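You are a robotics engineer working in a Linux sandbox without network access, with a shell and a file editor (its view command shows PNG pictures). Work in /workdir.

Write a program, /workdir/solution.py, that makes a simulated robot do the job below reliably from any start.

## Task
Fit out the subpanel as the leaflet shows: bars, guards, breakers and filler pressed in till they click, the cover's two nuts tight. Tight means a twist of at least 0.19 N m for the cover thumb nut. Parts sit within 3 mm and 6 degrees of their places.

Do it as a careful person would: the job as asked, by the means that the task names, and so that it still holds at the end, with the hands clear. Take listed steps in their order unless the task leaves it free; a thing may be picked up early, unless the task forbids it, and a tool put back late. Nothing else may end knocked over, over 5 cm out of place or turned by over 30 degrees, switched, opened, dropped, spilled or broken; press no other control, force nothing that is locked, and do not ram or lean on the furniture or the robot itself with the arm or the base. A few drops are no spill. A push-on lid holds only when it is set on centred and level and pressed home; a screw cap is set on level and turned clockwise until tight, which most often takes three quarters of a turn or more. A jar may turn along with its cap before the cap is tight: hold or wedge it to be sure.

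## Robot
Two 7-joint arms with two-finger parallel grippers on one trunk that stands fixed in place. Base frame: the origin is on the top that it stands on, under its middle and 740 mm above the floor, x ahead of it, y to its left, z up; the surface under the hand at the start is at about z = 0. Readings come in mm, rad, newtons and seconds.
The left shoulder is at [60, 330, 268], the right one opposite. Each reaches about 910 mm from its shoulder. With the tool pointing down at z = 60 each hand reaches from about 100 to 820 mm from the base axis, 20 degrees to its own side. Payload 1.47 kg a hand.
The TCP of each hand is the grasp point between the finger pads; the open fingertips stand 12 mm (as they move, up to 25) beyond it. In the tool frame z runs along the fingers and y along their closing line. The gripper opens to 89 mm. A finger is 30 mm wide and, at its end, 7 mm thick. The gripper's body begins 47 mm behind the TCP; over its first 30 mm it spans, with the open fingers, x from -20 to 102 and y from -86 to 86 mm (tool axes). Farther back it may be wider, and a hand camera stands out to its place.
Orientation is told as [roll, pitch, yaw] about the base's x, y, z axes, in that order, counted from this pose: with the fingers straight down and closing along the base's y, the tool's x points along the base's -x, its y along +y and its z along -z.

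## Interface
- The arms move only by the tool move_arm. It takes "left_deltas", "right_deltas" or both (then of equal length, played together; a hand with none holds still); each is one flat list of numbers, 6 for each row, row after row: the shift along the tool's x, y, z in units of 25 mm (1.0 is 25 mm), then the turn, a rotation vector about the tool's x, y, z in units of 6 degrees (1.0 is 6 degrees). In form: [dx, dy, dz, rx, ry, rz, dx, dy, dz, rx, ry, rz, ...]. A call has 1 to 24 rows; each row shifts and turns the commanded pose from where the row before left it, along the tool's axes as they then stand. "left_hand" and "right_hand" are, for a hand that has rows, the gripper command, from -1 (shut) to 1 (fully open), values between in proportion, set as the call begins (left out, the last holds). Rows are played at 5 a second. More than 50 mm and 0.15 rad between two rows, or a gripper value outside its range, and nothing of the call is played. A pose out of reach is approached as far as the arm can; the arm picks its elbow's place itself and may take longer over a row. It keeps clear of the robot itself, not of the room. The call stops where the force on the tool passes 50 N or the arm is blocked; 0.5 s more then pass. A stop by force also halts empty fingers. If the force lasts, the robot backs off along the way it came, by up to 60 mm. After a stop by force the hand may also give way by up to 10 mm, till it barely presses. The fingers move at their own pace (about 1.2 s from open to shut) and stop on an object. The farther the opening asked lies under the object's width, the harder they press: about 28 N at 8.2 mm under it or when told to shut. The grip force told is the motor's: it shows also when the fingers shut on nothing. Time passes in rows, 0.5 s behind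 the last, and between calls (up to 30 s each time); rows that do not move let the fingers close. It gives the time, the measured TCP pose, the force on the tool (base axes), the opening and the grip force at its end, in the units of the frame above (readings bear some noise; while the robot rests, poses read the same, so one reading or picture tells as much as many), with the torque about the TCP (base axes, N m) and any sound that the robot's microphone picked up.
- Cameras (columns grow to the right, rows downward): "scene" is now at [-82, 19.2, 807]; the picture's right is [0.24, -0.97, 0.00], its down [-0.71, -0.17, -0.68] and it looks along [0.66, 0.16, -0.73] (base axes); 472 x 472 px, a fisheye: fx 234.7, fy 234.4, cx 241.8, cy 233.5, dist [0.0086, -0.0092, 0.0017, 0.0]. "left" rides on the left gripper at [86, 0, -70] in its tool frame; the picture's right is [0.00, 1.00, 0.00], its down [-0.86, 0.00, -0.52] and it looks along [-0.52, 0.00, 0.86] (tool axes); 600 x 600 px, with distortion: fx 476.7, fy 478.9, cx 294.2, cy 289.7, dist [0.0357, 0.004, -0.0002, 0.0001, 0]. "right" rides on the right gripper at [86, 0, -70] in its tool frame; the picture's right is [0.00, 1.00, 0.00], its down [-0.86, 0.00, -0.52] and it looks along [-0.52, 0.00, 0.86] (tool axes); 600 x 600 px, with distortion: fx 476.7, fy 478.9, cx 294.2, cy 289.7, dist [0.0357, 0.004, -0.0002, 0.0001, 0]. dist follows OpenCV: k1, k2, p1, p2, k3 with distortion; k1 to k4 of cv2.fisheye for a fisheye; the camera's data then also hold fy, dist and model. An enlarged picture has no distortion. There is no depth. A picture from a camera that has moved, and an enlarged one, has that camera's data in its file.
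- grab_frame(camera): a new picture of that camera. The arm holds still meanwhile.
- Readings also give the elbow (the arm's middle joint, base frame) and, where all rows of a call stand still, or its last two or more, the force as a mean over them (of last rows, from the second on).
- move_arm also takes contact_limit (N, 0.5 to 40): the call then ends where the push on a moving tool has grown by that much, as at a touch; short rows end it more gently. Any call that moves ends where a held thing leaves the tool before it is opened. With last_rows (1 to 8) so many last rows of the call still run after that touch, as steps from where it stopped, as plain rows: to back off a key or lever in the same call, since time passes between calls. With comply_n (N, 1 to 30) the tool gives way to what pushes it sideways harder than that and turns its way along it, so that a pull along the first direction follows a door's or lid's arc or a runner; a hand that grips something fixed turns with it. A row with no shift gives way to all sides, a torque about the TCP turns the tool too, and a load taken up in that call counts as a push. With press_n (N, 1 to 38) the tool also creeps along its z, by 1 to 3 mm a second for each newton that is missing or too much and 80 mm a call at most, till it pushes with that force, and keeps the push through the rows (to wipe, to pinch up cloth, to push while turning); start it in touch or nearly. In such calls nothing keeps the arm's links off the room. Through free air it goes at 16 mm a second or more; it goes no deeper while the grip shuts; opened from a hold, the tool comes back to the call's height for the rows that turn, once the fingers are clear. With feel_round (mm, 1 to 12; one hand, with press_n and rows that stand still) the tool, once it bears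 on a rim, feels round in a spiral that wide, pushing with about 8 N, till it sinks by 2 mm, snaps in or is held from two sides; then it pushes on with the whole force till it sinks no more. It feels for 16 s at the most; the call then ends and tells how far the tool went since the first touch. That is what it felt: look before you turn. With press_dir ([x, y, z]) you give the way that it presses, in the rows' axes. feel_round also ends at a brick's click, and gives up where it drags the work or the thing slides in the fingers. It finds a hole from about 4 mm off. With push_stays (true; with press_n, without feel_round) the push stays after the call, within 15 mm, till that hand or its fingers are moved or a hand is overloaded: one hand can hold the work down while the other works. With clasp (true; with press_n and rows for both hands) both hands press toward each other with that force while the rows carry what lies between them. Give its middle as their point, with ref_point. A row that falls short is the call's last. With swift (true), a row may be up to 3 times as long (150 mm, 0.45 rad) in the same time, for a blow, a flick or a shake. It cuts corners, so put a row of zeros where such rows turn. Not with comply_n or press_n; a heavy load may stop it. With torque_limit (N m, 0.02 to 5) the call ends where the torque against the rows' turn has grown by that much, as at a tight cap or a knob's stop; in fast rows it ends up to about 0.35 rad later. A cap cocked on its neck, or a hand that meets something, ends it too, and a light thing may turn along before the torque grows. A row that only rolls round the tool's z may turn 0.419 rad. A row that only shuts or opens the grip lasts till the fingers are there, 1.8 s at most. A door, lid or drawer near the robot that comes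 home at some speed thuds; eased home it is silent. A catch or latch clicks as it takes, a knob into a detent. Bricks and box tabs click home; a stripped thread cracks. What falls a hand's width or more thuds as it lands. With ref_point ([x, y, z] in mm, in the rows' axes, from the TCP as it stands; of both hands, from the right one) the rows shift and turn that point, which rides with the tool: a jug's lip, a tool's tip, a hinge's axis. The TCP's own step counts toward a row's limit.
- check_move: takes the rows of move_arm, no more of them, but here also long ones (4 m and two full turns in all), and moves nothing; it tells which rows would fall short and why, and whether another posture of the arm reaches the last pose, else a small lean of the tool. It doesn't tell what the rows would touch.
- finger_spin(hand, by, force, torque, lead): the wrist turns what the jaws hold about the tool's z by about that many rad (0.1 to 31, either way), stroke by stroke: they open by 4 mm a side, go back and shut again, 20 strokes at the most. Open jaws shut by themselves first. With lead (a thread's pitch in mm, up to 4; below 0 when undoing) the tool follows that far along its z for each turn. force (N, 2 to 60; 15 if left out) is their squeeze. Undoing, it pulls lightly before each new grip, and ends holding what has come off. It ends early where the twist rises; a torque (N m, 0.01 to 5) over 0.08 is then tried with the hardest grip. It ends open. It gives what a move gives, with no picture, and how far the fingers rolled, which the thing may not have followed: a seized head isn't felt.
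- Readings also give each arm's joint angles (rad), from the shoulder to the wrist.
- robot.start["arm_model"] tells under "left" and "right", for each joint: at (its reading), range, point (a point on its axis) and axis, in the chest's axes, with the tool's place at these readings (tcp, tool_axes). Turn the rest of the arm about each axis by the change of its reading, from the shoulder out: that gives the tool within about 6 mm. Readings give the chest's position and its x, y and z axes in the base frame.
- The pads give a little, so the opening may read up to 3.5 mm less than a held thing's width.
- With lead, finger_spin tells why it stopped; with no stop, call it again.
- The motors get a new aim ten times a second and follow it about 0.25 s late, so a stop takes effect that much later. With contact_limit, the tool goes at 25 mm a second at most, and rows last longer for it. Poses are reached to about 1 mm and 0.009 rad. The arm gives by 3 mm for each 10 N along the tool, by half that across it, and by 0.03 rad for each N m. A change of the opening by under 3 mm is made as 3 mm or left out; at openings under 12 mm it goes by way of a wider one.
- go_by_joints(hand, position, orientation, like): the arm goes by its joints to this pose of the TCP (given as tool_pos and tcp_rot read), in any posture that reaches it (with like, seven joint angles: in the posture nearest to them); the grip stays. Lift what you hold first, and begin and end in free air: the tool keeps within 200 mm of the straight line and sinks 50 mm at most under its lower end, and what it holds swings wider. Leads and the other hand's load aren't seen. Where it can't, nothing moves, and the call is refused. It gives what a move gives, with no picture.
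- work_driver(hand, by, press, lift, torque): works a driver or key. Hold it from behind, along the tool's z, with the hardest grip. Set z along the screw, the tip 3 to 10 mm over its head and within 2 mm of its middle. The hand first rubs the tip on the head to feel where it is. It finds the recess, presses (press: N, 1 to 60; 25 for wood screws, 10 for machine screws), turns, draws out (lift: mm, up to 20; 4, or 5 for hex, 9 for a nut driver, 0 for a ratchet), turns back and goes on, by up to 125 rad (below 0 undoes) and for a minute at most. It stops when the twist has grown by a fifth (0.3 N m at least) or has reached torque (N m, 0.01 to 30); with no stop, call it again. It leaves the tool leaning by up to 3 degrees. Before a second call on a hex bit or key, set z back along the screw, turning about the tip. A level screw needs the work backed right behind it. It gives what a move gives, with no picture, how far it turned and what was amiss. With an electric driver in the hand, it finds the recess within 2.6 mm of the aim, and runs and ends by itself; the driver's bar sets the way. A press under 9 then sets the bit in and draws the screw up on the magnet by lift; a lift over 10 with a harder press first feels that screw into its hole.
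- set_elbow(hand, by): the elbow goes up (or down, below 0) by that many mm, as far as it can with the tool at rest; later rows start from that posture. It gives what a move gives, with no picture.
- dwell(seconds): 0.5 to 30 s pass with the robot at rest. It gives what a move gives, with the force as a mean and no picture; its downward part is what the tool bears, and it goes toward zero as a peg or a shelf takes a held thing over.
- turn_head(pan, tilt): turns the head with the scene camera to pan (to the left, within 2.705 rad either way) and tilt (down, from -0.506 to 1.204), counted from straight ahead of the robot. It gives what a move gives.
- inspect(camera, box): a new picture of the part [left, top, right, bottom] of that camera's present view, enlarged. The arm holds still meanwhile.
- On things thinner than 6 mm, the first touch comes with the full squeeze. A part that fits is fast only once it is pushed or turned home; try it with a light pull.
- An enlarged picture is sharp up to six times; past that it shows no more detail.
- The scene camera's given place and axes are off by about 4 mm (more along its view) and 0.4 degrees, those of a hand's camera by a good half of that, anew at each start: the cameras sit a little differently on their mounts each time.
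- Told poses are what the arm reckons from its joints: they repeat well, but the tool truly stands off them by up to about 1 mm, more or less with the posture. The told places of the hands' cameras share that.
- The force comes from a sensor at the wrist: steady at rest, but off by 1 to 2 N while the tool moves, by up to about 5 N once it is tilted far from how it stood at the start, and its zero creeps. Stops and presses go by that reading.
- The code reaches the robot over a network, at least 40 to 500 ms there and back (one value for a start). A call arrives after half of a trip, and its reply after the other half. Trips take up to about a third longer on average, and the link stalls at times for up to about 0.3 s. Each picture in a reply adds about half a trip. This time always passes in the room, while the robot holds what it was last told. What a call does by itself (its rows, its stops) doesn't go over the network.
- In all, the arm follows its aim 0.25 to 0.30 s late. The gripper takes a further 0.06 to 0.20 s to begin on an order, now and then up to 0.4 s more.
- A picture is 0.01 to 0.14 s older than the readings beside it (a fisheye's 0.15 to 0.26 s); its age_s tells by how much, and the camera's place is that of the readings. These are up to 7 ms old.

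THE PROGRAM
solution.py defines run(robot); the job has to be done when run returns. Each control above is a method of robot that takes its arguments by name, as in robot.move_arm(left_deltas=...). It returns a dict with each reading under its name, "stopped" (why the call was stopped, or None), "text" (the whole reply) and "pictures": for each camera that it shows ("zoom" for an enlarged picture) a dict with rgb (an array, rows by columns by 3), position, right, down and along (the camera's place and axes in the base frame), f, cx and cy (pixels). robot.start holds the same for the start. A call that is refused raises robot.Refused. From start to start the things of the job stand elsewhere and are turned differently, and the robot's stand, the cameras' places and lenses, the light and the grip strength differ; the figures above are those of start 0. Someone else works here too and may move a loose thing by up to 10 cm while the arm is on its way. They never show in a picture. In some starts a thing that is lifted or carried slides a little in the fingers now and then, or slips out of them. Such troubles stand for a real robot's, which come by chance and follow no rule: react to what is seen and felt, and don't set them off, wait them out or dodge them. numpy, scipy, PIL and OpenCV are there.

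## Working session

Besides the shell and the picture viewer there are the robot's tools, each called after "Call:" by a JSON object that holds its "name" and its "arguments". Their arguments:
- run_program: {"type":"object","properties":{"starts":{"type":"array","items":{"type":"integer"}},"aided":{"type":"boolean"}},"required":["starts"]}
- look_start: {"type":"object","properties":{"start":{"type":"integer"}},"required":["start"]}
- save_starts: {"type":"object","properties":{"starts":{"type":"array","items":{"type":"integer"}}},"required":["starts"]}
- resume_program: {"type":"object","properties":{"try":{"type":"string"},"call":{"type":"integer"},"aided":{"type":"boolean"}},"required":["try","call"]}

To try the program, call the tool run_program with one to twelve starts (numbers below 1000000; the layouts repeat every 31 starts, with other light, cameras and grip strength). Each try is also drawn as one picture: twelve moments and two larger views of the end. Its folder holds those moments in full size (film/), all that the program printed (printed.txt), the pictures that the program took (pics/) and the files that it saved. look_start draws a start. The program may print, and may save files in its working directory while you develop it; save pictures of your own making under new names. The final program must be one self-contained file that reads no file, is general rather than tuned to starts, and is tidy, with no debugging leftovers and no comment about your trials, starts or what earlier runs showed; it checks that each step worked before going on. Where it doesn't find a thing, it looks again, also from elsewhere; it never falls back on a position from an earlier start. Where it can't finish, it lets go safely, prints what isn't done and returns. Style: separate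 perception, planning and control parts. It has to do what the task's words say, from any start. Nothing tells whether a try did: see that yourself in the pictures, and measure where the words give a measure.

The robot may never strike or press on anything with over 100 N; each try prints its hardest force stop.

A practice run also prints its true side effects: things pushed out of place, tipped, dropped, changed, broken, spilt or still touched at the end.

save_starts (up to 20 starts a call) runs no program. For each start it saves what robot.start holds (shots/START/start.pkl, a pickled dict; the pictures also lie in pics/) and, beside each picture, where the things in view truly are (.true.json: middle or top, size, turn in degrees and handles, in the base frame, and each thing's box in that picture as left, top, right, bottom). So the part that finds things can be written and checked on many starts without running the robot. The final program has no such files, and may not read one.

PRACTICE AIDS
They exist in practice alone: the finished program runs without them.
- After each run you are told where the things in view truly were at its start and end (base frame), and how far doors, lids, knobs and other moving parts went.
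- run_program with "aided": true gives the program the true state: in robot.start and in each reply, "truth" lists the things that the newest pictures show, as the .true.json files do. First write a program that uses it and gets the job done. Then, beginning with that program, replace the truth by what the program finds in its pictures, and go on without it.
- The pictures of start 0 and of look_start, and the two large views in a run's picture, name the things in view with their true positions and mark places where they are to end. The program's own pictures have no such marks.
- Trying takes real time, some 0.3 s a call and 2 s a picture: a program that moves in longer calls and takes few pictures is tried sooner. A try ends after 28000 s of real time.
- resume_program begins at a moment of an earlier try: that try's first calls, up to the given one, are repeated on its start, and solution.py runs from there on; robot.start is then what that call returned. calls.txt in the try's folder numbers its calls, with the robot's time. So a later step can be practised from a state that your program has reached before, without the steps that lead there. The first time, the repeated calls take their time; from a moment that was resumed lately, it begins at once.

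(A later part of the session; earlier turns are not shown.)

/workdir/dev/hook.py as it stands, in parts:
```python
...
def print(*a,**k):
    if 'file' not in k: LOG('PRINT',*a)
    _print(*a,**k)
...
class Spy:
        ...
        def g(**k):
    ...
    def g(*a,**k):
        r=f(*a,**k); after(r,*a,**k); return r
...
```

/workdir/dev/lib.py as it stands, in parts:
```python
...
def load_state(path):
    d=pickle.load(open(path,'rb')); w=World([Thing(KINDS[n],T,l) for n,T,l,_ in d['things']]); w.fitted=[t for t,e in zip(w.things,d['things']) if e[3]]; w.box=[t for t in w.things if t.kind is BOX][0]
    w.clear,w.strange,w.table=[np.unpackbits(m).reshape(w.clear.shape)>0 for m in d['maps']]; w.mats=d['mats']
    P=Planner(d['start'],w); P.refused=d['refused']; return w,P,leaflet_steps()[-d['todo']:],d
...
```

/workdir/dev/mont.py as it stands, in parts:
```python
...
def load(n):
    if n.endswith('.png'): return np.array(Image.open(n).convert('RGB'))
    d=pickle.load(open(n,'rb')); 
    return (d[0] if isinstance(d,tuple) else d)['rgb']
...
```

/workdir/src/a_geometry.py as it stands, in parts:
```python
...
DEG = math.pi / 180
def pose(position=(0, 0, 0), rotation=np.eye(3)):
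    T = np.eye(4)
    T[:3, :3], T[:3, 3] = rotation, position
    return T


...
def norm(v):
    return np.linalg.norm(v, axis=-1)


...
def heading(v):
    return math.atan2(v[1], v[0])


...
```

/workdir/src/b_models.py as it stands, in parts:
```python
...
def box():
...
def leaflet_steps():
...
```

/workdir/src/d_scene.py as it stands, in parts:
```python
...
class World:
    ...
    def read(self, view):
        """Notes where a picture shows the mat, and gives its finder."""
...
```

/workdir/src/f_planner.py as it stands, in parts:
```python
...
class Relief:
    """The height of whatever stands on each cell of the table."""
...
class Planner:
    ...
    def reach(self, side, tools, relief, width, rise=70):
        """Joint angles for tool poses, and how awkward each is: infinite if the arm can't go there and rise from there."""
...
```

```bash
cd /workdir; ls -d */ | head -50; ls tries 2>/dev/null | tail -15; cat dev/lg.sh; cat dev/carry.py; cat dev/lib.py; df -h . | tail -1
```

```text
data/
dev/
mockout/
pics/
runs/
shots/
src/
src_bak1/
src_bak2/
src_bak3/
start0/
states/
#!/bin/bash
sed 's/stopped in row \([0-9]*\) (left hand): the force on the tool changed.*/TOUCH/; s/move_arm l //; s/  */ /g; s/left_hand/h/; s/contact_limit/cl/; s/array//g; s/ M \[[^]]*\]//; s/hardest press of base, trunk or arm so far/press/; s/(left hand)//; s/; the command.*//' runs/$1/log.txt
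import re,sys,glob,numpy as np
for run in sys.argv[1:]:
    out=[]; cur=None; n=0
    for l in open(run+'/log.txt'):
        m=re.match(r'\[(\d+) (\d+)s',l)
        if not m: continue
        if 'MOVE' in l: cur=re.search(r'MOVE (\w+).* (final|rest \d) lean (\S+) w (\d+)',l).groups(); first=True; picked=False
        elif ' in hand ' in l and first:
            v=np.array(re.search(r'\[([^\]]*)\] sup',l).group(1).split(),float); first=False; n+=1; sup=float(re.search(r'sup (\S+)',l).group(1))
            if np.hypot(v[0],v[2])>2 or abs(v[4])>3 or sup<0.45: out.append(f"#{m.group(1)} {cur[0]}/{cur[3]} {cur[2]} x{v[0]:.1f} z{v[2]:.1f} a{v[4]:.0f} s{sup}")
        elif 'left the tool' in l and 'PRINT' not in l: out.append(f"#{m.group(1)} DROP {cur[0]}/{cur[3]} {cur[2]}")
    print(run[-2:],n,'; '.join(out))
import glob,pickle,sys,os,time
sys.path.insert(0,'/workdir/dev')
def load_src(g,upto='z'):
    for f in sorted(glob.glob('/workdir/src/*.py')):
        if os.path.basename(f)[0]<=upto: exec(compile(open(f).read(),f,'exec'),g)
load_src(globals(),os.environ.get('UPTO','z'))
np.set_printoptions(precision=2,suppress=True,linewidth=200)
def pk(path): return pickle.load(open(path,'rb'))[0]
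def overlay(view,items,scale=1,gamma=0.7,crop=None,img=None):
    """items: (shape, shape->camera pose[,colour])"""
    im=(255*(view.rgb/255.)**gamma).astype('uint8') if img is None else img
    im=cv2.resize(im,None,fx=scale,fy=scale,interpolation=cv2.INTER_CUBIC)
    for it in items:
        sh,T=it[:2]; col=it[2] if len(it)>2 else (0,255,255)
        i=sh.visible(inverse(T)[:3,3])
        i=i[~view.blocked(apply(view.pose@T,sh.middle[i]))]
        a=(view.pixels(apply(T,sh.middle[i]-0.55*sh.half[i]))+.5)*scale-.5; b=(view.pixels(apply(T,sh.middle[i]+0.55*sh.half[i]))+.5)*scale-.5
        for p,q in zip(a,b):
            if max(abs(p).max(),abs(q).max())<2e4: cv2.line(im,tuple((p*16).astype(int)),tuple((q*16).astype(int)),col,1,cv2.LINE_AA,4)
    if crop is not None:
        x0,y0,x1,y1=[int(max(0,v*scale)) for v in crop]; im=im[y0:y1,x0:x1]
    return im
def sheet(ims,out='/tmp/m.png',cols=3,size=None):
    from PIL import Image
    size=size or max(max(i.shape[:2]) for i in ims)
    W=Image.new('RGB',(size*min(cols,len(ims)),size*((len(ims)+cols-1)//cols)))
    for k,a in enumerate(ims):
        if a.size==0: continue
        im=Image.fromarray(np.ascontiguousarray(a)); s=size/max(im.size)
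        if abs(s-1)>1e-3: im=im.resize((max(1,int(im.size[0]*s)),max(1,int(im.size[1]*s))),Image.LANCZOS)
        W.paste(im,(size*(k%cols),size*(k//cols)))
    W.save(out)
def text(im,s,y=12):
    im=np.ascontiguousarray(im); cv2.putText(im,s,(3,y),0,0.42,(0,0,0),3); cv2.putText(im,s,(3,y),0,0.42,(255,255,0),1); return im
def edge_offsets(match,shape,names=None,minn=3):
    """per model edge, the 3d displacement which the pictures ask for"""
    rows={}
    for e,(view,sh,place) in zip(match.edges,match.terms):
        if sh is not shape or not len(e.at): continue
        T=place(match.x); J=np.stack([(e.moved(T@pose(a*0.01))-e.moved(T))*100 for a in np.eye(3)],1)
        like=e.likeness(e.moved(T),0.5); k=like.argmax(1)
        for i in range(len(k)):
            if like[i,k[i]]>0.1: rows.setdefault(int(sh.edge[e.index[i],0]),[]).append((J[i],e.offset[i,k[i]]-e.moved(T)[i],1/(0.1+e.pixel[i])))
    for n,r in sorted(rows.items()):
        if len(r)<minn: continue
        J=np.array([a[0] for a in r]);o=np.array([a[1] for a in r]);w=np.array([a[2] for a in r])
        ww=w.copy()
        for _ in range(8):
            d=np.linalg.solve((J*ww[:,None]**2).T@J+np.eye(3)*1.0,(J*ww[:,None]**2).T@o); ww=w/np.sqrt(1+((J@d-o)/0.15)**2)
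        m=shape.edge[:,0]==n; mid=shape.middle[m].mean(0); ax=np.abs(shape.half[m][0]).argmax()
        print('xyz'[ax],'mid',mid,'len %.0f'%(2*norm(shape.half[m]).sum()),'n',len(r),'d',d,'rms %.2f'%np.median(np.abs(J@d-o)))
KINDS={k.name:k for k in PARTS+[BOX,COVER,LEAFLET,COLUMN,MAST]}
def load_state(path):
    d=pickle.load(open(path,'rb')); w=World([Thing(KINDS[n],T,l) for n,T,l,_ in d['things']]); w.fitted=[t for t,e in zip(w.things,d['things']) if e[3]]; w.box=[t for t in w.things if t.kind is BOX][0]
    w.clear,w.strange,w.table=[np.unpackbits(m).reshape(w.clear.shape)>0 for m in d['maps']]; w.mats=d['mats']
    P=Planner(d['start'],w); P.refused=d['refused']; return w,P,leaflet_steps()[-d['todo']:],d
def draw_world(w):
    im=np.zeros(w.clear.shape+(3,),np.uint8); im[w.table]=(70,70,70); im[w.clear]=(60,120,60); im[w.strange]=(255,0,0)
    for th in w.things:
        for so in th.kind.shape.solids: stamp(im,apply(th.pose,so),(255,255,0) if th.loose else (150,150,255))
    return im[::-1,::-1].copy()
def load_view(path):
    d=pickle.load(open(path,'rb')); T=d['told']
    v=View(dict(rgb=cv2.imdecode(d['png'],1),f=d['f'],cx=d['centre'][0],cy=d['centre'][1],right=T[:3,0],down=T[:3,1],along=T[:3,2],position=T[:3,3]),d['camera'],inverse(T)@d['pose'])
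    v.blockers=[(finger_shape(round(d['width'])),v.tool)]+[(KINDS[n].shape,T) for n,T,l in d['things'] if not l]
    return v,d
def lean(T): return math.degrees(math.atan2(T[2,0],-T[2,2]))
def crop_on(v,kind,T,margin=8,items=None,size=400):
    px=v.project(apply(T,kind.shape.corners)); c=(px.min(0)+px.max(0))/2; h=(px.max(0)-px.min(0)).max()/2+margin
    return overlay(v,[(kind.shape,inverse(v.pose)@T)] if items is None else items,size/2/h,crop=(*(c-h),*(c+h)))
def dump_pose(v,d): return d['T'] if 'T' in d else v.tool@d['held']
import json
def run_of(i): return sorted(glob.glob(f'/workdir/runs/02[356]_start{i}'))[-1]
def pic_views(run,n=None):
    out=[]
    for f in sorted(glob.glob(run+'/pics/*_zoom.json'))[:n]:
        j=json.load(open(f)); j['rgb']=cv2.imread(f[:-5]+'.png')[...,::-1].copy(); v=View(j); v.blockers=[(finger_shape(89),v.tool),(COLUMN.shape,shift(60,330)),(COLUMN.shape,shift(60,-330)),(MAST.shape,shift())]; out.append(v)
    return out
def truth_of(i):
    out={}
    for f in glob.glob(f'/workdir/shots/{i}/pics/*.true.json'):
        t=json.load(open(f))
        for o in (t['things'] if isinstance(t,dict) else t): out[o['name'],tuple(o['centre'])]=o
    return list(out.values())
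/dev/vda        252G  5.2G   77G   7% /
```

```bash
cd /workdir; cat dev/mock.py
```

```text
"""mock.py layout [seed] [slip=p] [slide=p] [move=p] [skip=n] [fresh]: the job's logic against a crude stand-in for the robot"""
import sys,os; sys.path.insert(0,'/workdir/dev')
exec(open('/workdir/dev/lib.py').read())
args=dict(a.split('=') if '=' in a else (a,1) for a in sys.argv[2:]); L=sys.argv[1]
rng=np.random.default_rng(int(args.get('seed',0)))
TW,TP,_,D=load_state(f'/workdir/states/L{L}.pkl' if L.isdigit() else L)
START=pickle.load(open(f'/workdir/shots/{L if L.isdigit() else 3}/start.pkl','rb'))
out=f'/tmp/mock{os.path.basename(L)}_{args.get("seed",0)}'; os.system(f'rm -rf {out}; mkdir -p {out}'); os.chdir(out)
exec(open('/workdir/dev/hook.py').read())
if 'pics' not in args: draw_match=keep=lambda *a,**k:None
UN=np.linalg.inv(TINTS)
def rgb_of(p): return np.exp((MAT+(np.array(PAINTS[p][0]) if p else 0))@UN)-8
@functools.cache
def polys(shape):
    out=[]
    for n,s in enumerate(shape.solids):
        for f in Shape._faces(s):
            out.append((n,f,s[np.abs(s@f[:3]+f[3])<1e-3]))
    return out
LIGHT=unit(np.array([0.35,0.55,0.75]))
def render(cam,f,c,items):
    N=900; k=1.5; f=f*k; c=(np.array(c)+.5)*k-.5
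    u,v=np.meshgrid((np.arange(N,dtype='f4')-c[0])/f,(np.arange(N,dtype='f4')-c[1])/f); R=cam[:3,:3].astype('f4')
    dz=np.minimum(R[2,0]*u+R[2,1]*v+R[2,2],-1e-3); zb=-cam[2,3]/dz
    x=cam[0,3]+zb*(R[0,0]*u+R[0,1]*v+R[0,2]); y=cam[1,3]+zb*(R[1,0]*u+R[1,1]*v+R[1,2])
    lo,hi=CELLS[TW.table].min(0)+10,CELLS[TW.table].max(0)-10
    im=np.where(((x>lo[0])&(x<hi[0])&(y>lo[1])&(y<hi[1]))[...,None],rgb_of(None),np.array([120,100,90])).astype('f4'); zb=zb+0.3
    for shape,paints,T in items:
        M=inverse(cam)@T
        for n,fa,pts in polys(shape):
            nn=M[:3,:3]@fa[:3]; p=apply(M,pts); d=nn@p[0]
            if d>=0 or p[:,2].min()<15: continue
            px=p[:,:2]/p[:,2:]*f+c; a=np.clip(np.floor(px.min(0)).astype(int),0,N); b=np.clip(np.ceil(px.max(0)).astype(int)+1,0,N)
            if (b<=a).any(): continue
            m=np.zeros((b[1]-a[1],b[0]-a[0]),'u1'); fill(m,px-a); sl=(slice(a[1],b[1]),slice(a[0],b[0]))
            z=d/np.minimum(nn[0]*u[sl]+nn[1]*v[sl]+nn[2],-1e-4); m=(m>0)&(z<zb[sl]); zb[sl][m]=z[m]
            sh=0.78+0.3*(T[:3,:3]@fa[:3])@LIGHT+0.006*(pts[:,2].mean()%23-11)
            if shape in (GROUND_BAR.shape,NEUTRAL_BAR.shape) and n: sh*=0.6
            im[sl][m]=rgb_of(paints[n])*sh
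    im=cv2.resize(im,(600,600),interpolation=cv2.INTER_AREA)
    return np.clip(im+rng.normal(0,1,im.shape),0,255).astype('u1')
class Mock:
    class Refused(Exception): pass
    def __init__(s):
        s.start=dict(START); s.start.update(D['start']); s.things=[Thing(t.kind,t.pose.copy(),t.loose) for t in TW.things]; s.box=TW.box.pose; s.steps=leaflet_steps(); s.clock=0
        s.a={}
        for side in ('left','right'):
            K=TP.arms[side]; T=tool_pose(START[side+'_tool_pos'],START[side+'_tcp_rot']); q=K.solve(T,np.array(START[side+'_joint angles']),20,False)[0][0]
            s.a[side]=dict(aim=T,tool=T,q=q,w=89.,F=0.,held=None,rel=None,K=K)
        s.turned=0; s.heard=None; s.hits=set(); s.events=Counter()
    def reply(s,stopped=None,**more):
        r=dict(stopped=stopped,text='',clock=s.clock,heard=s.heard,**more); s.heard=None; s.clock+=0.9
        for side,a in s.a.items(): r.update({side+'_tool_pos':a['tool'][:3,3].round(1).tolist(),side+'_tcp_rot':tool_angles(a['tool']),side+'_joint angles':a['q'].tolist(),side+'_width':round(a['w'],1),side+'_ft_force':[0,0,round(a['F'],1)],side+'_torque':[0,0,0]})
        return r
    def seat_of(s,th,T):
        for st in s.steps:
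            if st.kind is th.kind:
                S=s.box@st.seat
                for tw in th.kind.twins:
                    if norm((S@tw-T)[:2,3])<3 and norm(rotvec(inverse(S@tw)@T))<(0.14 if th.kind is NUT else 0.06): return S@tw
    def under(s,pts,but):
        """how deep these points are in something"""
        deep=max(0,-pts[:,2].min()); what='table'
        for t in s.things:
            if t is but or norm(t.middle[:2]-pts[:,:2]).min()>t.kind.radius: continue
            q=apply(inverse(t.pose),pts); q=q[((q>t.kind.shape.low)&(q<t.kind.shape.high)).all(1)]; q=q[t.kind.shape.holds(q,-0.4)] if len(q) else q
            if len(q):
                up=t.pose[2,:3]; d=next((d for d in np.arange(0.25,30,0.5) if not t.kind.shape.holds(q+d*up,-0.4).any()),30)
                if d>deep: deep,what=d,t
        return deep,what
    def contact(s,a,T):
        th=a['held']
        if th and not th.loose: return max(0,th.pose[2,3]-(T@a['rel'])[2,3]),None
        if th and (S:=s.seat_of(th,P:=T@a['rel'])) is not None and (d:=S[2,3]+(0 if th.kind is COVER or not th.loose else 6 if th.kind is NUT else 1.5)-P[2,3])>0: return d,(th,S)
        deep,what=s.under(apply(T,np.vstack(gripper_points(round(a['w']+0.5)))),th)
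        for t in s.things if a['w']<3 else ():
            if t.kind in PARTS and norm((t.middle-T[:3,3])[:2])<8 and (S:=s.seat_of(t,t.pose)) is not None: return max(0,t.pose[2,3]+t.kind.shape.high[2]+fingertip(0)-T[2,3]),(t,S)
        if deep>0.5: return deep,'gripper on '+(what if isinstance(what,str) else what.kind.name)
        if th:
            P=T@a['rel']; S=s.seat_of(th,P)
            if S is not None: return 0,None
            deep,what=s.under(apply(P,skin(th.kind)),th)
            return deep,None if what=='table' else 'load on '+what.kind.name
        return 0,None
    def drop(s,a,tumble):
        th=a['held']; a['held']=None; k=th.kind; S=s.seat_of(th,th.pose)
        if not th.loose: return
        if S is not None and th.pose[2,3]-S[2,3]<12: th.pose=raised(S,0 if k is COVER else 6 if k is NUT else 1.5); s.turned=0; return
        low=apply(th.pose,k.shape.corners)[:,2].min(); m=th.middle
        if low>6 and not tumble: SAY('MOCK let go high',k.name,low)
        if tumble and low>15 and k is not COVER: T=flat(*(m[:2]+rng.normal(0,20,2)),rng.uniform(0,7))@k.rests[rng.integers(min(3,len(k.rests)))]
        else:
            R=max(((r@inverse(tw)) for r in k.rests for tw in k.twins),key=lambda r:r[2,:3]@th.pose[2,:3]); M=th.pose@inverse(R); T=flat(*m[:2],heading(M[:,0]))@R
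        for _ in range(200):
            if s.under(apply(raised(T,0.1),skin(k)),th)[0]<0.3 and s.under(apply(raised(T,3),skin(k)),th)[0]<0.3 and (np.abs(apply(inverse(s.box),apply(T,k.shape.corners))[:,:2])>(165,125)).any(1).all(): break
            if not tumble: SAY('MOCK set down on something',k.name); break
            T=shift(*rng.normal(0,12,2))@T
        th.pose=T
    def hand(s,a,w):
        if a['held']:
            if w>a['w']+1: s.drop(a,False); a['w']=w
            return
        for t in s.things if w<a['w'] else ():
            if t.kind in PARTS+[COVER]:
                p=apply(inverse(a['tool'])@t.pose,fine(t.kind)); p=p[(np.abs(p[:,0])<PAD)&(p[:,2]<fingertip(min(89,np.ptp(p[:,1]),a['w']))-0.6)&(p[:,2]>-20)&(np.abs(p[:,1])<a['w']/2)]
                if len(p)>3 and np.ptp(p[:,1])>w:
                    p=apply(inverse(a['tool'])@t.pose,fine(t.kind))
                    for width in np.arange(a['w'],w,-0.5):
                        q=p[(np.abs(p[:,0])<PAD)&(p[:,2]<fingertip(width))&(p[:,2]>-20)&(np.abs(p[:,1])<a['w']/2)]
                        if len(q) and np.ptp(q[:,1])>=width:
                            a['held']=t; a['w']=width-0.3; a['rel']=shift(y=-(q[:,1].max()+q[:,1].min())/2)@inverse(a['tool'])@t.pose; t.pose=a['tool']@a['rel']
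                            a['slip']=rng.uniform(30,500) if rng.random()<float(args.get('slip',0)) else 1e9; a['slide']=rng.uniform(30,300) if rng.random()<float(args.get('slide',0)) else 1e9
                            return
        a['w']=w
    def go(s,a,T,limit):
        """one small step; gives why it stopped"""
        way=norm(T[:3,3]-a['aim'][:3,3]); a['aim']=T; out=np.append(unit(T[:2,3]-a['K'].base),0)*0
        deep,what=s.contact(a,T); a['F']=deep/GIVE; a['tool']=pose((out+Z)*deep)@T
        if isinstance(what,tuple) and what[0].kind not in (COVER,NUT) and a['F']>24 and what[0].loose:
            what[0].loose=False; what[0].pose=what[1]; s.heard='snap'; a['tool']=raised(a['tool'],-1.5)
        if isinstance(what,str) and (what,_G['n']) not in s.hits: s.hits.add((what,_G['n'])); SAY('MOCK HIT',what,'%.1f'%deep,T[:3,3],'guarded' if limit else 'UNGUARDED')
        if a['held'] and a['held'].loose:
            a['held'].pose=a['tool']@a['rel']; a['slip']-=way; a['slide']-=way
            if a['slide']<0 and not deep: a['slide']=1e9; a['rel']=about_pads(nudge(rng.normal(0,1,6)*(2,0,1.5,0,0.06,0)))@a['rel']; LOG('MOCK slide')
            if a['slip']<0 and (np.abs(apply(inverse(s.box),a['held'].middle)[:2])>(150,110)).any(): k=a['held']; s.drop(a,True); a['w']=max(0,a['w']-12); SAY('MOCK slip',k.kind.name,k.middle); return 'the held thing has left the tool'
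        if limit and a['F']-a['F0']>limit: return 'the force on the tool changed by as much as was asked'
        if a['F']>50: SAY('MOCK FORCE STOP'); a['aim']=a['tool']; a['F']=0; return 'the force on the tool passed 50 N'
    def poses(s,a,rows):
        T=a['aim']; out=[]
        for r in np.reshape(rows,(-1,6)): T=T@nudge(r*([25]*3+[6*DEG]*3)); out.append(T)
        return out
    def move_arm(s,contact_limit=None,**k):
        side='left' if 'left_deltas' in k else 'right'; a=s.a[side]; a['F0']=a['F']; rows=np.reshape(k[side+'_deltas'],(-1,6)); stop=None
        assert len(rows)<=24 and norm(rows[:,:3]).max()<=2 and norm(rows[:,3:]).max()*6*DEG<=0.15
        if side+'_hand' in k: s.hand(a,(k[side+'_hand']+1)*44.5); s.clock+=0.8
        for T in s.poses(a,rows):
            q,ok=a['K'].solve(T,a['q'],10,False)
            if not ok[0]: SAY('MOCK out of reach'); a['aim']=a['tool']; break
            a['q']=q[0]; A=a['aim']; d=np.append((inverse(A)@T)[:3,3],rotvec(inverse(A)@T)); s.clock+=max(0.2,norm(d[:3])/25*bool(contact_limit))
            n=max(1,math.ceil(norm(d[:3])/(12 if not s.contact(a,T)[0] else 0.7)))
            for j in range(1,n+1):
                stop=s.go(a,A@nudge(d*j/n),contact_limit)
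                if stop: a['aim']=a['tool']; r=s.reply(stop); a['F']=0; return r
        return s.reply()
    def check_move(s,**k):
        side='left' if 'left_deltas' in k else 'right'; a=s.a[side]; q=a['q']; good=True
        for T in s.poses(a,k[side+'_deltas']): q,ok=a['K'].solve(T,q,20,False); good&=ok[0]
        return dict(text='every row is in reach' if good else 'another posture')
    def go_by_joints(s,hand,position,orientation,like):
        a=s.a[hand]; T=tool_pose(position,orientation); q,ok=a['K'].solve(T,np.array(like),20,False); a['F0']=0
        if not ok[0]: raise s.Refused('no posture')
        if not a['held'] and rng.random()<float(args.get('move',0)):
            t=min([t for t in s.things if t.loose and TW.on_mat(t)],key=lambda t:norm(t.middle[:2]-T[:2,3]),default=None)
            if t and norm(t.middle[:2]-T[:2,3])<50 and T[2,3]<230:
                for _ in range(50):
                    P=pose(t.middle)@flat(*rng.uniform(-70,70,2),rng.normal(0,0.3))@pose(-t.middle)@t.pose; pts=apply(P,skin(t.kind))
                    if Relief(World([o for o in s.things if o is not t])).over(pts*(1,1,0),20).min()>=0 and TW.table[cells(pts)].all(): t.pose=P; SAY('MOCK moved',t.kind.name,t.middle); break
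        s.clock+=1.2+np.abs(q[0]-a['q']).max()*1.1
        for p in np.linspace(a['q'],q[0],3+int(np.abs(q[0]-a['q']).max()/0.06)):
            a['q']=p; stop=s.go(a,a['K'].forward(p)[0][0],None)
            if stop: a['aim']=a['tool']; return s.reply(stop)
        s.go(a,T,None); return s.reply()
    def finger_spin(s,hand,by,**k):
        a=s.a[hand]; t=min((t for t in s.things if t.kind is NUT),key=lambda t:norm(t.middle-a['tool'][:3,3])); S=s.seat_of(t,t.pose); s.clock+=60; a['w']=34
        if S is None or norm((t.middle-a['tool'][:3,3])[:2])>3: return s.reply()
        d=min(2.9,t.pose[2,3]-S[2,3]); t.pose=raised(t.pose,-d); a['aim']=a['tool']=raised(a['aim'],-d); t.loose=d>2.8
        return s.reply(None if t.loose else 'the twist at the wrist rose to the torque asked for')
    def inspect(s,camera,box):
        cam=s.a[camera]['tool']@CAMERA; k=600/(box[2]-box[0]); f=477*k; c=(np.array([294.2,289.7])-box[:2]+.5)*k-.5
        items=[(t.kind.shape,t.kind.paints,t.pose) for t in s.things]+[(finger_shape(round(a['w'])),['dark']*9,a['tool']) for a in [s.a[camera]]]
        return s.reply(pictures=dict(zoom=dict(rgb=render(cam,f,c,items),f=f,cx=c[0],cy=c[1],right=cam[:3,0],down=cam[:3,1],along=cam[:3,2],position=cam[:3,3])))
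@functools.cache
def fine(kind): return surface(kind.shape.solids,2.5)
SKEW=0
R=Mock()
if 'fresh' not in args:
    for a in D['arms']: D['arms'][a]=(np.eye(4),a=='left',np.eye(4))
    n=int(args.get('skip',0)); D['mats']={k:MAT for k in D['mats']}
    for st in leaflet_steps()[:n]:
        i=next(i for i,e in enumerate(D['things']) if e[0]==st.kind.name and e[2]); D['things'][i]=(st.kind.name,R.box@st.seat,False,True); R.things[i]=Thing(st.kind,R.box@st.seat,False); D['todo']-=1
    RESUME=base64.b64encode(zlib.compress(pickle.dumps(D)))
run(R)
print('MOCK END',L,'loose:',[t.kind.name for t in R.things if t.loose and t.kind is not COVER],'cpu %.0f'%time.process_time())
```

```bash
cd /workdir; ls runs | tail -14; ls runs/029_start35 | grep -v '^[oks][0-9]' ; dev/lg.sh 029_start35 | cut -c1-210 | grep -v "pregrasp\|{'h': \|identify" | head -110
```

```text
028_start4
028_start5
029_start31
029_start33
029_start35
029_start36
029_start37
029_start38
029_start39
029_start40
029_start41
029_start42
029_start43
029_start44
E.npy
calls.txt
end.pkl
film
film.png
log.txt
pics
printed.txt
solution.py
[27 67s 249] calib [-1.62 0.67 3.5 -1.64 0.97 0.51 4.3 1.72 -3.57] sup 0.62 4 [0.02 0.01 0. 0.28 0.18 0.05]
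[56 124s 519] FOUND Counter({'blue breaker': 2, 'red breaker': 2, 'nut': 2, 'guard': 2, 'cover': 1, 'ground fault breaker': 1, 'filler': 1, 'main breaker': 1, 'ground bar': 1, 'neutral bar': 1})
[56 124s 519] STEP ground bar
[58 124s 560] MOVE ground bar left from [249.39 603.8 6.5 ] r1 rest 2 lean -7>83 w 16/30 to [282.19 900.16 36. ]
[62 143s 579] {'cl': 8} p [272.6 605.1 50.4] F [ 0.2 -0.2 -0.3] w 30.0 
[65 146s 587] {'cl': 8} p [271. 605.3 32.5] F [ 0.4 -0.1 -0.2] w 30.0 
[70 159s 634] {'cl': 8} p [255.3 898.9 70.4] F [ 0. -0.2 -0.4] w 16.0 
[71 159s 636] in hand ground bar [ 0.33 0.07 0.28 0. -0.38 -0.16] sup 0.77 seen 41 [0.13 0.14 0.29]
[72 160s 640] {'cl': 8} p [255.1 899. 64.8] F [ 0.3 0.1 -0.1] w 16.0 
[73 162s 645] {'cl': 3} p [255.1 899. 59.2] F [ 0.1 -0.2 0.5] w 16.0 TOUCH
[75 164s 652] STEP ground bar
[77 164s 664] MOVE ground bar left from [280. 892. 36.] r2 rest 0 lean -38>52 w 13/27 to [520. 844. 0.]
[82 178s 686] {'cl': 8} p [273.8 870.4 111.5] F [ 0.3 -0.3 0. ] w 30.0 
[85 182s 697] {'cl': 8} p [274.7 869.9 55.4] F [ 0.4 -0.3 0.2] w 30.0 
[91 195s 738] {'cl': 8} p [502.9 844.4 53.3] F [ 0.2 -0.3 0.1] w 13.2 
[92 197s 744] {'cl': 8} p [502.7 844. 43.5] F [ 0.6 -0.4 -0.4] w 13.2 
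[93 197s 746] in hand ground bar [ 1.1 0.09 0.77 0.42 -0.19 -0.36] sup 0.78 seen 65 [0.2 0.12 0.43]
[94 199s 752] {'cl': 8} p [501.2 844.3 34.7] F [ 0. -0.1 -0.2] w 13.2 
[95 201s 757] {'cl': 3} p [501.6 844.6 32.4] F [ 0. -0.4 0.9] w 12.9 TOUCH
[97 203s 763] STEP ground bar
[99 203s 770] MOVE ground bar left from [520. 844. 8.45] r0 final lean 0>0 w 13/27 to [214.79 375.55 37. ]
[103 215s 797] {'cl': 8} p [520.5 844. 52.7] F [ 0.1 -0.2 0. ] w 26.9 
[106 218s 804] {'cl': 8} p [521.4 844.8 33.3] F [-0.1 -0.4 0.6] w 26.9 
[110 224s 829] REFUSED go_by_joints it found no way there; nothing moved {'position': ([477.3 , 560.28, 297.67]), 'like': ([ 0.26, -0.26, -0.44, 2.26, 2.13, -0.46, 1.98])} [([-0.29, 0.33, -0.25, 1.56, 1.09, 0.4
[113 228s 842] REFUSED go_by_joints it found no way there; nothing moved {'position': ([214.79, 375.55, 168.45]), 'like': ([ 0.59, -0.62, -0.56, 2.69, 2.77, -1.02, 1.89])} [([-1.58, -0.87, 1.05, 2.54, 1.46, 0.5
[119 238s 875] {'cl': 8} p [520.7 845.1 44.2] F [ 0. -0.1 -0.1] w 12.9 
[120 238s 876] in hand ground bar [ 0.64 0.02 0.38 -0.31 -0.07 -0.18] sup 0.81 seen 58 [0.09 0.07 0.28]
[121 239s 881] {'cl': 8} p [521.8 844.4 37.4] F [-0.1 -0.4 -0.4] w 12.9 
[122 241s 886] {'cl': 3} p [522.3 844.9 33.2] F [-0.2 -0.7 1. ] w 12.9 TOUCH
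[124 244s 893] PRINT ground bar: the robot refused a move: it found no way there; nothing moved
[124 244s 893] STEP ground bar
[126 244s 897] MOVE ground bar left from [520.94 844.74 8.45] r0 final lean 0>0 w 13/27 to [214.79 375.55 37. ]
[130 255s 918] {'cl': 8} p [520.9 845. 53. ] F [ 0.1 -0.2 0.5] w 26.9 
[133 257s 925] {'cl': 8} p [521.3 845.1 32.9] F [ 0.2 -0.2 0.1] w 26.9 
[137 264s 948] REFUSED go_by_joints it found no way there; nothing moved {'position': ([483.61, 558.28, 304.43]), 'like': ([ 0.25, -0.25, -0.43, 2.25, 2.12, -0.45, -1.16])} [([-0.31, 0.33, -0.2 , 1.54, 1.06, 0.
[140 267s 960] REFUSED go_by_joints it found no way there; nothing moved {'position': ([214.79, 375.55, 168.45]), 'like': ([ 0.59, -0.62, -0.56, 2.69, 2.77, -1.02, -1.26])} [([-0.84, -0.45, 0.44, 2.65, 0.48, 0.
[144 275s 988] {'cl': 8} p [215.4 376. 85.2] F [-0.2 -0.4 -0.1] w 12.9 
[145 275s 990] in hand ground bar [ 0.24 0.09 0.01 0.07 0.03 -0.14] sup 0.84 seen 59 [0.09 0.07 0.28]
[145 275s 991] box fit [-0.1 -0.09 0.03 1.18 1.18 0.92] sup 0.73 seen 390
[149 280s 1008] {'cl': 4} p [214.8 375. 70. ] F [-0.9 -0.6 -0.3] w 12.9 TOUCH
[149 280s 1008] TOUCH [ 0.12 -0.37 1.52] False
[150 281s 1012] {} p [214.8 374.9 69.6] F [-1.7 -1.1 7.7] w 12.9 {'left hand out of reach, approached as far as the arm can': 'row 3 (row 3: joint 2, 4 at its end (1 is at the shoulder); short by 4.0 mm and 0.0
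[153 285s 1021] MISS [2.6 0.8 3.4] F [ 0.1 -0.3 0.1] 
[156 288s 1031] {'cl': 3} p [214.6 376.4 80.1] F [-0.3 0.1 1.1] w 0.0 TOUCH
[157 289s 1035] {} p [213.6 376.1 79.6] F [-0.8 -0.7 21.6] w 0.0 
[158 290s 1038] {} p [213.5 376.1 79.6] F [ 2.9 -1.3 21. ] w 0.0 
[159 291s 1042] {} p [213.7 376.1 79.4] F [-6.1 0.1 41. ] w 0.0 
[160 292s 1044] {} p [213.7 376.1 79.4] F [-5.8 0. 40.8] w 0.0 {'left hand out of reach, approached as far as the arm can': 'row 1 (row 1: joint 2, 4 at its end (1 is at the shoulder); short by 4.0 mm and 0.0 r
[161 293s 1048] {} p [213.7 376.2 79.4] F [ 0.4 -3.4 46.8] w 0.0 {'left hand out of reach, approached as far as the arm can': 'row 3 (row 3: joint 2, 4 at its end (1 is at the shoulder); short by 4.0 mm and 0.0
[163 295s 1054] MISS [8.5 0.8 3.3] F [ 0. -0.1 0. ] clock: 295.0 | left_tool_pos: [222.2, 377.0, 97.7] | left_tcp_rot: [-0.014, -0.007, -1.569] | left_ft_force: [0.0, -0.1, 0.0] | left_torque: [0.02, 0.01, 0.0]
[163 295s 1054] PRINT ground bar: a move fell short by 9 mm
[163 295s 1054] STEP ground bar
[165 295s 1062] MOVE ground bar left from [214.79 375.55 45.45] r0 rest 0 lean -0>-0 w 72/86 to [472. 140. 0.]
[174 316s 1109] {'cl': 8} p [220.1 375.9 76.8] F [ 0.1 -0.2 0.4] w 86.5 
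[177 318s 1117] {'cl': 8} p [214.5 377.2 62.2] F [ 0.1 -0.4 0.2] w 86.5 
[181 324s 1139] REFUSED go_by_joints it found no way there; nothing moved {'position': ([541.96, 48.15, 361.73]), 'like': ([ 0.7 , -0.21, -0.21, 2.21, 0.74, 0.42, -1.41])} [([ 0.82, -0.55, -0.56, 2.56, 1.95, -0
[184 328s 1154] REFUSED go_by_joints it found no way there; nothing moved {'position': ([465.81, 26.95, 255.36]), 'like': ([ 0.64, 0. , 0. , 2. , 0. , 1. , -0.94])} [([ 2.59, -1.16, -1.06, 1.74, 1.7 , -1.18, -3
[190 336s 1181] {'cl': 8} p [214.4 377.2 74.6] F [ 0.1 -0.2 0. ] w 72.0 
[191 336s 1183] in hand ground bar [ 5.14 0.09 -3.38 0.01 17.93 0.15] sup 0.83 seen 91 [0.05 0.13 0.38]
[192 338s 1189] {'cl': 8} p [213.6 377.2 66.7] F [ 0.3 -0.5 -0.5] w 72.0 
[193 339s 1193] {'cl': 3} p [214. 377.4 64.8] F [ 0.2 -0.4 0.7] w 72.0 TOUCH
[195 342s 1200] PRINT ground bar: the robot refused a move: it found no way there; nothing moved
[195 342s 1200] STEP ground bar
[197 342s 1206] MOVE ground bar left from [209.51 377.29 45.45] r0 rest 0 lean -0>-0 w 72/86 to [472. 140. 0.]
[201 349s 1219] {'cl': 8} p [214.6 377.5 77.3] F [ 0. -0.2 0.4] w 86.0 
[204 351s 1226] {'cl': 8} p [214. 378.4 66.3] F [-0.1 -0.2 0. ] w 86.0 
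[208 356s 1247] REFUSED go_by_joints it found no way there; nothing moved {'position': ([550.57, 60.83, 359.55]), 'like': ([ 0.66, -0.2 , -0.2 , 2.21, 0.75, 0.42, -0.79])} [([ 0.77, -0.53, -0.53, 2.55, 1.96, -0
[211 360s 1261] REFUSED go_by_joints it found no way there; nothing moved {'position': ([474.62, 39.14, 255.36]), 'like': ([ 0.61, 0. , 0. , 2. , 0. , 1. , -0.06])} [([ 2.38, -0.71, -1.38, 1.66, 2.29, -0.77, -2
[217 368s 1289] {'cl': 8} p [214. 378. 74.1] F [ 0.1 -0.3 0.1] w 72.0 
[218 368s 1290] in hand ground bar [ 0.56 0.07 0.08 0.19 -2.31 -0.09] sup 0.81 seen 85 [0.05 0.11 0.24]
[219 370s 1295] {'cl': 8} p [213.3 378.2 68.7] F [0. 0. 0.2] w 72.0 
[220 371s 1299] {'cl': 3} p [213.6 378.4 66.5] F [ 0.1 -0.3 0.8] w 72.0 TOUCH
[222 373s 1305] PRINT ground bar: the robot refused a move: it found no way there; nothing moved
[222 373s 1305] STEP ground bar
[224 373s 1312] MOVE ground bar left from [209.29 377.8 45.45] r0 rest 0 lean -0>-0 w 72/86 to [472. 140. 0.]
[228 379s 1323] {'cl': 8} p [214.7 378.4 78.1] F [ 0.3 -0.3 0.6] w 86.0 
[231 381s 1331] {'cl': 8} p [214. 378.6 66.7] F [-0.1 -0.2 0.3] w 86.0 
[235 387s 1351] REFUSED go_by_joints it found no way there; nothing moved {'position': ([549.36, 58.74, 359.96]), 'like': ([ 0.67, -0.2 , -0.2 , 2.21, 0.75, 0.42, -2.48])} [([ 0.78, -0.53, -0.54, 2.56, 1.95, -0
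[240 392s 1371] {'cl': 8} p [213.6 378.6 74.8] F [ 0.2 -0.5 -0.1] w 72.0 
[241 392s 1373] in hand ground bar [ 0.63 0.07 0.24 -0.01 -1.55 -0.02] sup 0.80 seen 84 [0.05 0.12 0.24]
[242 394s 1377] {'cl': 8} p [212.8 378.3 68.4] F [ 0.1 -0.2 0. ] w 72.0 
[243 395s 1381] {'cl': 3} p [213.1 378.2 66.9] F [ 0.3 -0.3 0.7] w 72.0 TOUCH
[245 397s 1387] PRINT ground bar: the robot refused a move: it found no way there; nothing moved
[245 397s 1387] STEP ground bar
[247 397s 1392] MOVE ground bar left from [209.09 378.66 45.45] r0 rest 0 lean -0>-0 w 72/86 to [472. 140. 0.]
[251 403s 1403] {'cl': 8} p [214.3 379.2 77.8] F [ 0.1 -0.4 0. ] w 86.0 
[254 405s 1411] {'cl': 8} p [213.8 378.8 66.5] F [ 0. -0.3 0.3] w 86.0 
[258 411s 1430] REFUSED go_by_joints it found no way there; nothing moved {'position': ([545.74, 53.35, 363.5 ]), 'like': ([ 0.69, -0.21, -0.2 , 2.21, 0.75, 0.41, -0.87])} [([ 0.8 , -0.55, -0.55, 2.55, 1.97, -0
[261 414s 1444] REFUSED go_by_joints it found no way there; nothing moved {'position': ([469.32, 31.73, 255.36]), 'like': ([ 0.63, 0. , 0. , 2. , 0. , 1. , -0.17])} [([ 2.39, -0.73, -1.35, 1.67, 2.27, -0.78, -2
[267 422s 1471] {'cl': 8} p [213.8 378.7 74.1] F [-0.1 -0.5 0. ] w 72.0 
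[268 422s 1473] in hand ground bar [ 0.4 0.12 -0.02 -0.05 0.23 -0.01] sup 0.78 seen 84 [0.05 0.12 0.24]
[269 424s 1477] {'cl': 8} p [213.7 379.2 68. ] F [ 0.2 -0.4 -0.1] w 72.0 
[270 425s 1481] {'cl': 3} p [213.8 379.3 66.6] F [ 0.3 -0.3 0.5] w 72.0 TOUCH
[272 427s 1487] PRINT ground bar: the robot refused a move: it found no way there; nothing moved
[272 427s 1487] STEP ground bar
[274 427s 1493] MOVE ground bar left from [208.81 378.64 45.45] r0 rest 0 lean -0>-0 w 72/86 to [472. 140. 0.]
[278 433s 1505] {'cl': 8} p [213.9 378.8 78.2] F [ 0. -0.3 0.2] w 86.0 
[281 436s 1512] {'cl': 8} p [214.1 379.9 66.3] F [-0.1 0.1 0.3] w 86.0 
[286 442s 1538] REFUSED go_by_joints it found no way there; nothing moved {'position': ([530.93, 113.02, 232.91]), 'like': ([ 0.51, -0.1 , -0.13, 2.3 , 0.49, 0.52, -0.98])} [([ 0.67, -0.42, -0.43, 2.52, 1.62, -
[289 445s 1551] REFUSED go_by_joints it found no way there; nothing moved {'position': ([474.5 , 135.67, 155.86]), 'like': ([ 0.44, 0.05, 0. , 2.2 , -0. , 0.89, -0.61])} [([ 2.48, -0.95, -1.45, 1.76, 2.07, -1.0
[293 452s 1572] {'cl': 8} p [474.1 136.3 38.3] F [-0.4 0. -0.1] w 72.0 
[294 452s 1574] in hand ground bar [ 0.22 0.1 -0.14 0.16 0.2 -0.18] sup 0.82 seen 84 [0.05 0.12 0.24]
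[295 454s 1578] {'cl': 8} p [474.6 136.3 32.4] F [ 0. -0.2 -0.1] w 72.0 
[296 455s 1583] {'cl': 3} p [474.9 136.1 26.3] F [0.1 0. 0.7] w 72.0 TOUCH
[298 458s 1589] STEP ground bar
[300 458s 1592] MOVE ground bar left from [472. 140. 8.45] r0 final lean 0>0 w 13/27 to [214.79 375.55 37. ]
[308 475s 1634] {'cl': 8} p [472.1 140.1 51.8] F [ 0.3 -0.2 0.5] w 26.9 
[311 478s 1642] {'cl': 8} p [473.1 140.2 31.4] F [-0.4 0. 0.6] w 26.9 
[316 486s 1669] REFUSED go_by_joints it found no way there; nothing moved {'position': ([487.01, 389.84, 274.71]), 'like': ([ 0.62, -0.44, -0.4 , 2.5 , 1.98, -0.44, -0.94])} [([ 0.64, -0.15, -0.12, 2.17, 0.69, 
[319 490s 1684] REFUSED go_by_joints it found no way there; nothing moved {'position': ([214.79, 375.55, 168.45]), 'like': ([ 0.59, -0.62, -0.56, 2.69, 2.77, -1.02, -1.26])} [([-0.25, -0.57, 0.25, 2.82, 0.64, 0
```

```bash
cd /workdir; export OMP_NUM_THREADS=1 OPENBLAS_NUM_THREADS=1; cat > /tmp/t1.py <<'E'
import sys; sys.path.insert(0,'/workdir/dev')
exec(open('/workdir/dev/lib.py').read())
for L in range(31):
    w,P,steps,d=load_state(f'/workdir/states/L{L}.pkl'); rel=Relief(w); out=[]
    for st in leaflet_steps():
        seat=w.box.pose@st.seat; sets=np.array([seat@g.tool for g in st.grips]); s=''
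        r={}
        for side in P.arms:
            q,c=P.reach(side,sets,rel,st.grips[0].width+6); k=c.argmin(); r[side]=(norm(sets[k][:2,3]-P.arms[side].base),c[k],q[k])
        if r['left'][1]>0.8 or r['left'][2][5]<0: out.append(f"{st.name[:6]}{st.name[-1]} L{r['left'][0]:.0f}/{r['left'][1]:.1f}{'f' if r['left'][2][5]<0 else ''} R{r['right'][0]:.0f}/{r['right'][1]:.1f}")
    print(L,w.box.pose[:2,3].round(),round(heading(w.box.pose[:,0])/DEG),' | '.join(out))
K=P.arms['left']; print(K.low,K.high)
E
python3 /tmp/t1.py
```

```text
0 [330. 460.] -90 
1 [330. 360.] -90 groundr L204/1.1f R667/0.0
2 [328.  10.] -90 
3 [329. -40.] -90 
4 [280. 410.] -90 groundr L167/0.8f R721/inf | groundr L220/0.8 R707/0.2 | coverr L193/0.7f R761/inf
5 [329. 260.] -90 near nt L205/0.8f R734/inf
6 [280. 411.] -90 groundr L168/0.8f R722/inf | groundr L221/0.8 R708/0.3 | coverr L194/0.7f R761/inf
7 [329. -41.] -90 
8 [330.  60.] -90 
9 [329. 361.] -90 groundr L203/1.1f R667/0.0
10 [330. 360.] -90 groundr L204/1.1f R667/0.0
11 [330. 260.] -90 near nt L205/0.8f R734/inf
12 [330. 259.] -90 near nt L206/0.8f R733/inf
13 [331.  58.] -90 
14 [330. 160.] -90 near nt L207/0.8f R639/0.0
15 [279. 409.] -90 groundr L166/0.8f R721/inf | groundr L219/0.8 R706/0.2 | coverr L193/0.7f R760/inf
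16 [332.  60.] -90 
17 [ 330. -139.] -90 
18 [330. -39.] -90 
19 [ 330. -140.] -90 
20 [330. 261.] -90 near nt L206/0.8f R734/inf
21 [ 329. -141.] -90 
22 [ 330. -140.] -90 
23 [330. 360.] -90 groundr L204/1.1f R667/0.0
24 [330.  60.] -90 
25 [329. 360.] -90 groundr L203/1.1f R667/0.1
26 [331. 260.] -90 near nt L206/0.8f R734/inf
27 [328. 260.] -90 near nt L204/0.8f R734/inf
28 [ 330. -140.] -89 
29 [ 329. -141.] -90 
30 [330.  10.] -90 
[-2.99 -1.96 -2.99  0.01 -2.99 -1.6  -2.99] [2.99 2.   2.99 3.1  2.99 3.05 2.99]
```

```bash
cd /workdir; sed -n 105,116p runs/029_start35/calls.txt | cut -c1-400; python3 - <<'E'
import pickle,numpy as np
np.set_printoptions(precision=2,suppress=True,linewidth=200)
try:
    d=pickle.load(open('/tmp/ref.pkl','rb')); print(len(d)); print(d[0])
except Exception as e: print(e)
E
grep -h "REFUSED" runs/029*/log.txt | sed 's/.*REFUSED//; s/{.*//' | sort | uniq -c
```

```text
105 216.0 s move_arm
106 217.6 s move_arm
107 219.0 s move_arm
108 222.3 s move_arm
109 224.3 s go_by_joints
110 224.4 s check_move
111 227.6 s move_arm
112 227.7 s check_move
113 228.5 s move_arm
114 231.4 s go_by_joints
115 234.0 s go_by_joints
116 234.1 s check_move
101
('31', '253', 'left', array([-0.23, -0.41, -0.52,  2.68,  1.9 , -0.4 , -1.96]), array([-0.71, -0.17, -0.2 ,  2.5 ,  0.79,  0.41, -2.39]))
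    118  go_by_joints it found no way there; nothing moved 
```

```bash
cd /workdir; for s in 33 35 36 38 42 43; do echo "== $s"; dev/lg.sh 029_start$s | grep -v "pregrasp\|identify\|box fit" | awk '/MOVE/{mv=$0; n=0; delete buf} {buf[n++]=$0} /left the tool|has left/ && !/PRINT/{print substr(mv,1,150); for(i=(n>3?n-3:0);i<n;i++) print "      " substr(buf[i],1,170)}'; done
```

```text
== 33
[391 772s 2467] MOVE main breaker left from [536. 316. 36.5] r0 final lean 0>0 w 9/23 to [330.71 86.82 19. ]
      [404 799s 2551] {'cl': 8} p [333.3 86.6 131.3] F [-0.5 -0.2 -2.5] w 8.8 
      [405 799s 2554] in hand main breaker [-0.42 0.29 -0.66 0.03 0.21 -0.07] sup 0.57 seen 153 [0.08 0.08 0.21]
      [408 804s 2567] {} p [332.9 86.3 131.6] F [-0.4 -0.2 -0.2] w 0.0 stopped in row 1 : the held thing left the tool
[391 772s 2467] MOVE main breaker left from [536. 316. 36.5] r0 final lean 0>0 w 9/23 to [330.71 86.82 19. ]
      [405 799s 2554] in hand main breaker [-0.42 0.29 -0.66 0.03 0.21 -0.07] sup 0.57 seen 153 [0.08 0.08 0.21]
      [408 804s 2567] {} p [332.9 86.3 131.6] F [-0.4 -0.2 -0.2] w 0.0 stopped in row 1 : the held thing left the tool
      [409 805s 2569] {'h': -1.0} p [332.8 86.4 131.4] F [-0.4 -0.2 0. ] w 0.0 stopped in row 1 : the held thing left the tool
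== 35
== 36
[295 489s 1779] MOVE main breaker left from [158.02 657.29 25. ] r1 rest 0 lean -38>52 w 72/86 to [280. 684. 0.]
      [302 511s 1808] {'cl': 8} p [157.3 658.1 33.7] F [-0.6 0.3 0. ] w 88.8 
      [303 512s 1812] {'h': 0.35} p [157.3 658.1 33.8] F [-0.9 -0.5 1.4] w 72.0 
      [305 517s 1828] go_by_joints l {} p [236.8 620.8 102. ] F [ 0.5 -0.1 -0.4] w 60.0 stopped : the held thing left the tool
[396 651s 2259] MOVE blue breaker left from [424.18 620.57 12. ] r1 rest 0 lean -38>52 w 72/86 to [440. 620. 0.]
      [403 661s 2281] {'cl': 8} p [433.2 622. 30.8] F [-0.1 0.3 0.4] w 85.6 
      [404 662s 2285] {'h': 0.35} p [433.5 621.5 30.8] F [0. 0. 1.3] w 72.0 
      [405 665s 2294] {} p [432.5 621.6 158.5] F [0.3 0.2 0.1] w 59.6 stopped in row 6 : the held thing left the tool
[502 807s 2761] MOVE red breaker left from [413.96 487.16 12. ] r1 rest 0 lean -23>67 w 72/86 to [552. 572. 0.]
      [509 819s 2786] {'cl': 8} p [411.7 488.8 32.2] F [ 0.3 0. -0.2] w 85.6 
      [510 821s 2790] {'h': 0.35} p [411.3 488.7 31.8] F [0.1 0.3 0.2] w 72.0 
      [511 823s 2799] {} p [411.5 488.3 122.3] F [ 0.2 0.2 -0.2] w 59.6 stopped in row 4 : the held thing left the tool
== 38
[561 935s 3293] MOVE blue breaker left from [648. 412. 36.5] r0 final lean 0>0 w 9/23 to [329.46 -2.02 19. ]
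      [572 956s 3385] {} p [646.4 410. 221.3] F [-0.4 -0.2 -1.1] w 8.8 {'press': '58 N'} 
      [573 957s 3391] go_by_joints l {} p [562.6 393. 254.8] F [-0.5 -0.1 -1. ] w 8.8 {'press': '58 N'} 
      [574 961s 3410] go_by_joints l {} p [337.1 0.2 220.6] F [-0.6 -0.7 0. ] w 0.0 {'press': '58 N'} stopped : the held thing left the tool
[602 1005s 3625] MOVE blue breaker left from [648. 284. 36.5] r0 final lean 0>0 w 9/23 to [329.46 -2.02 19. ]
      [611 1022s 3677] {'cl': 8} p [646.8 281.6 91.7] F [-0.5 -0.2 0.3] w 23.2 {'press': '58 N'} 
      [612 1023s 3682] {'h': -1.0} p [646.8 281.6 91.9] F [-0.3 -0.2 0.3] w 8.8 {'press': '58 N'} 
      [613 1026s 3694] {} p [647.1 281.1 222.2] F [-0.2 -0.4 0.1] w 0.0 {'heard': 'thud', 'press': '58 N'} stopped in row 6 : the held thing left the tool
[721 1164s 4243] MOVE blue breaker left from [584. 284. 36.5] r0 final lean 0>0 w 9/23 to [329.05 -78.21 19. ]
      [733 1184s 4310] {} p [585.5 286.5 221.5] F [-0.4 0. -1.3] w 8.8 {'press': '58 N'} 
      [734 1185s 4316] go_by_joints l {} p [565.1 291.5 255.6] F [-0.3 -0.5 -1. ] w 8.8 {'press': '58 N'} 
      [735 1187s 4326] go_by_joints l {} p [341.2 -72.2 220.7] F [-0.8 -0.5 0.1] w 0.0 {'press': '58 N'} stopped : the held thing left the tool
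== 42
[309 508s 1685] MOVE main breaker left from [584. 588. 36.5] r0 final lean 0>0 w 9/23 to [329.04 336.55 19. ]
      [323 534s 1758] {'cl': 8} p [331.1 336.1 130.7] F [ 0.5 0.1 -1.7] w 8.8 
      [324 534s 1760] in hand main breaker [-0.06 0.16 -0.54 0.09 0.16 -0.09] sup 0.66 seen 149 [0.08 0.09 0.2 ]
      [326 536s 1766] {} p [332. 335.3 130.8] F [ 0.6 -0.1 0.3] w 0.0 stopped in row 1 : the held thing left the tool
== 43
[63 167s 633] MOVE ground bar left from [392.02 516.75 6.5 ] r1 rest 2 lean -7>83 w 16/30 to [437.81 739.84 36. ]
      [70 196s 672] {'cl': 8} p [415.9 515.3 31.3] F [ 0.1 0. -0.1] w 29.9 
      [71 197s 677] {'h': -0.91} p [415.8 515.3 31.1] F [ 0.3 0.2 -0.1] w 16.1 
      [76 211s 721] {'cl': 8} p [417.1 753.1 105.5] F [-0.3 1. 1.4] w 3.6 stopped in row 18 : the held thing left the tool
[354 801s 2541] MOVE main breaker left from [584. 588. 36.5] r0 final lean 0>0 w 9/23 to [329.68 336.47 19. ]
      [363 820s 2584] {'cl': 8} p [582.2 586. 91.3] F [ 0.3 -0.1 -0.4] w 22.4 
      [364 821s 2589] {'h': -1.0} p [582.3 586. 91.7] F [ 0.3 0.1 -0.3] w 8.8 
      [366 828s 2612] go_by_joints l {} p [378.4 360.5 244.6] F [ 0.2 -0.4 -0.8] w 0.0 {'heard': 'thud'} stopped : the held thing left the tool
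[652 1593s 5193] MOVE blue breaker left from [569.17 589.02 36.5 ] r0 final lean 0>0 w 9/23 to [329.47 298.37 19. ]
      [666 1624s 5270] {'cl': 8} p [332.8 298.3 193. ] F [ 0.6 0.1 -2.1] w 9.1 TOUCH
      [668 1627s 5278] {'h': -1.0} p [332.2 298. 223.3] F [ 0.7 0.1 -2.1] w 9.1 
      [669 1630s 5290] go_by_joints l {} p [486.4 483.8 259.5] F [-0.2 1.9 -1.7] w 0.0 {'heard': 'thud'} stopped : the held thing left the tool
```

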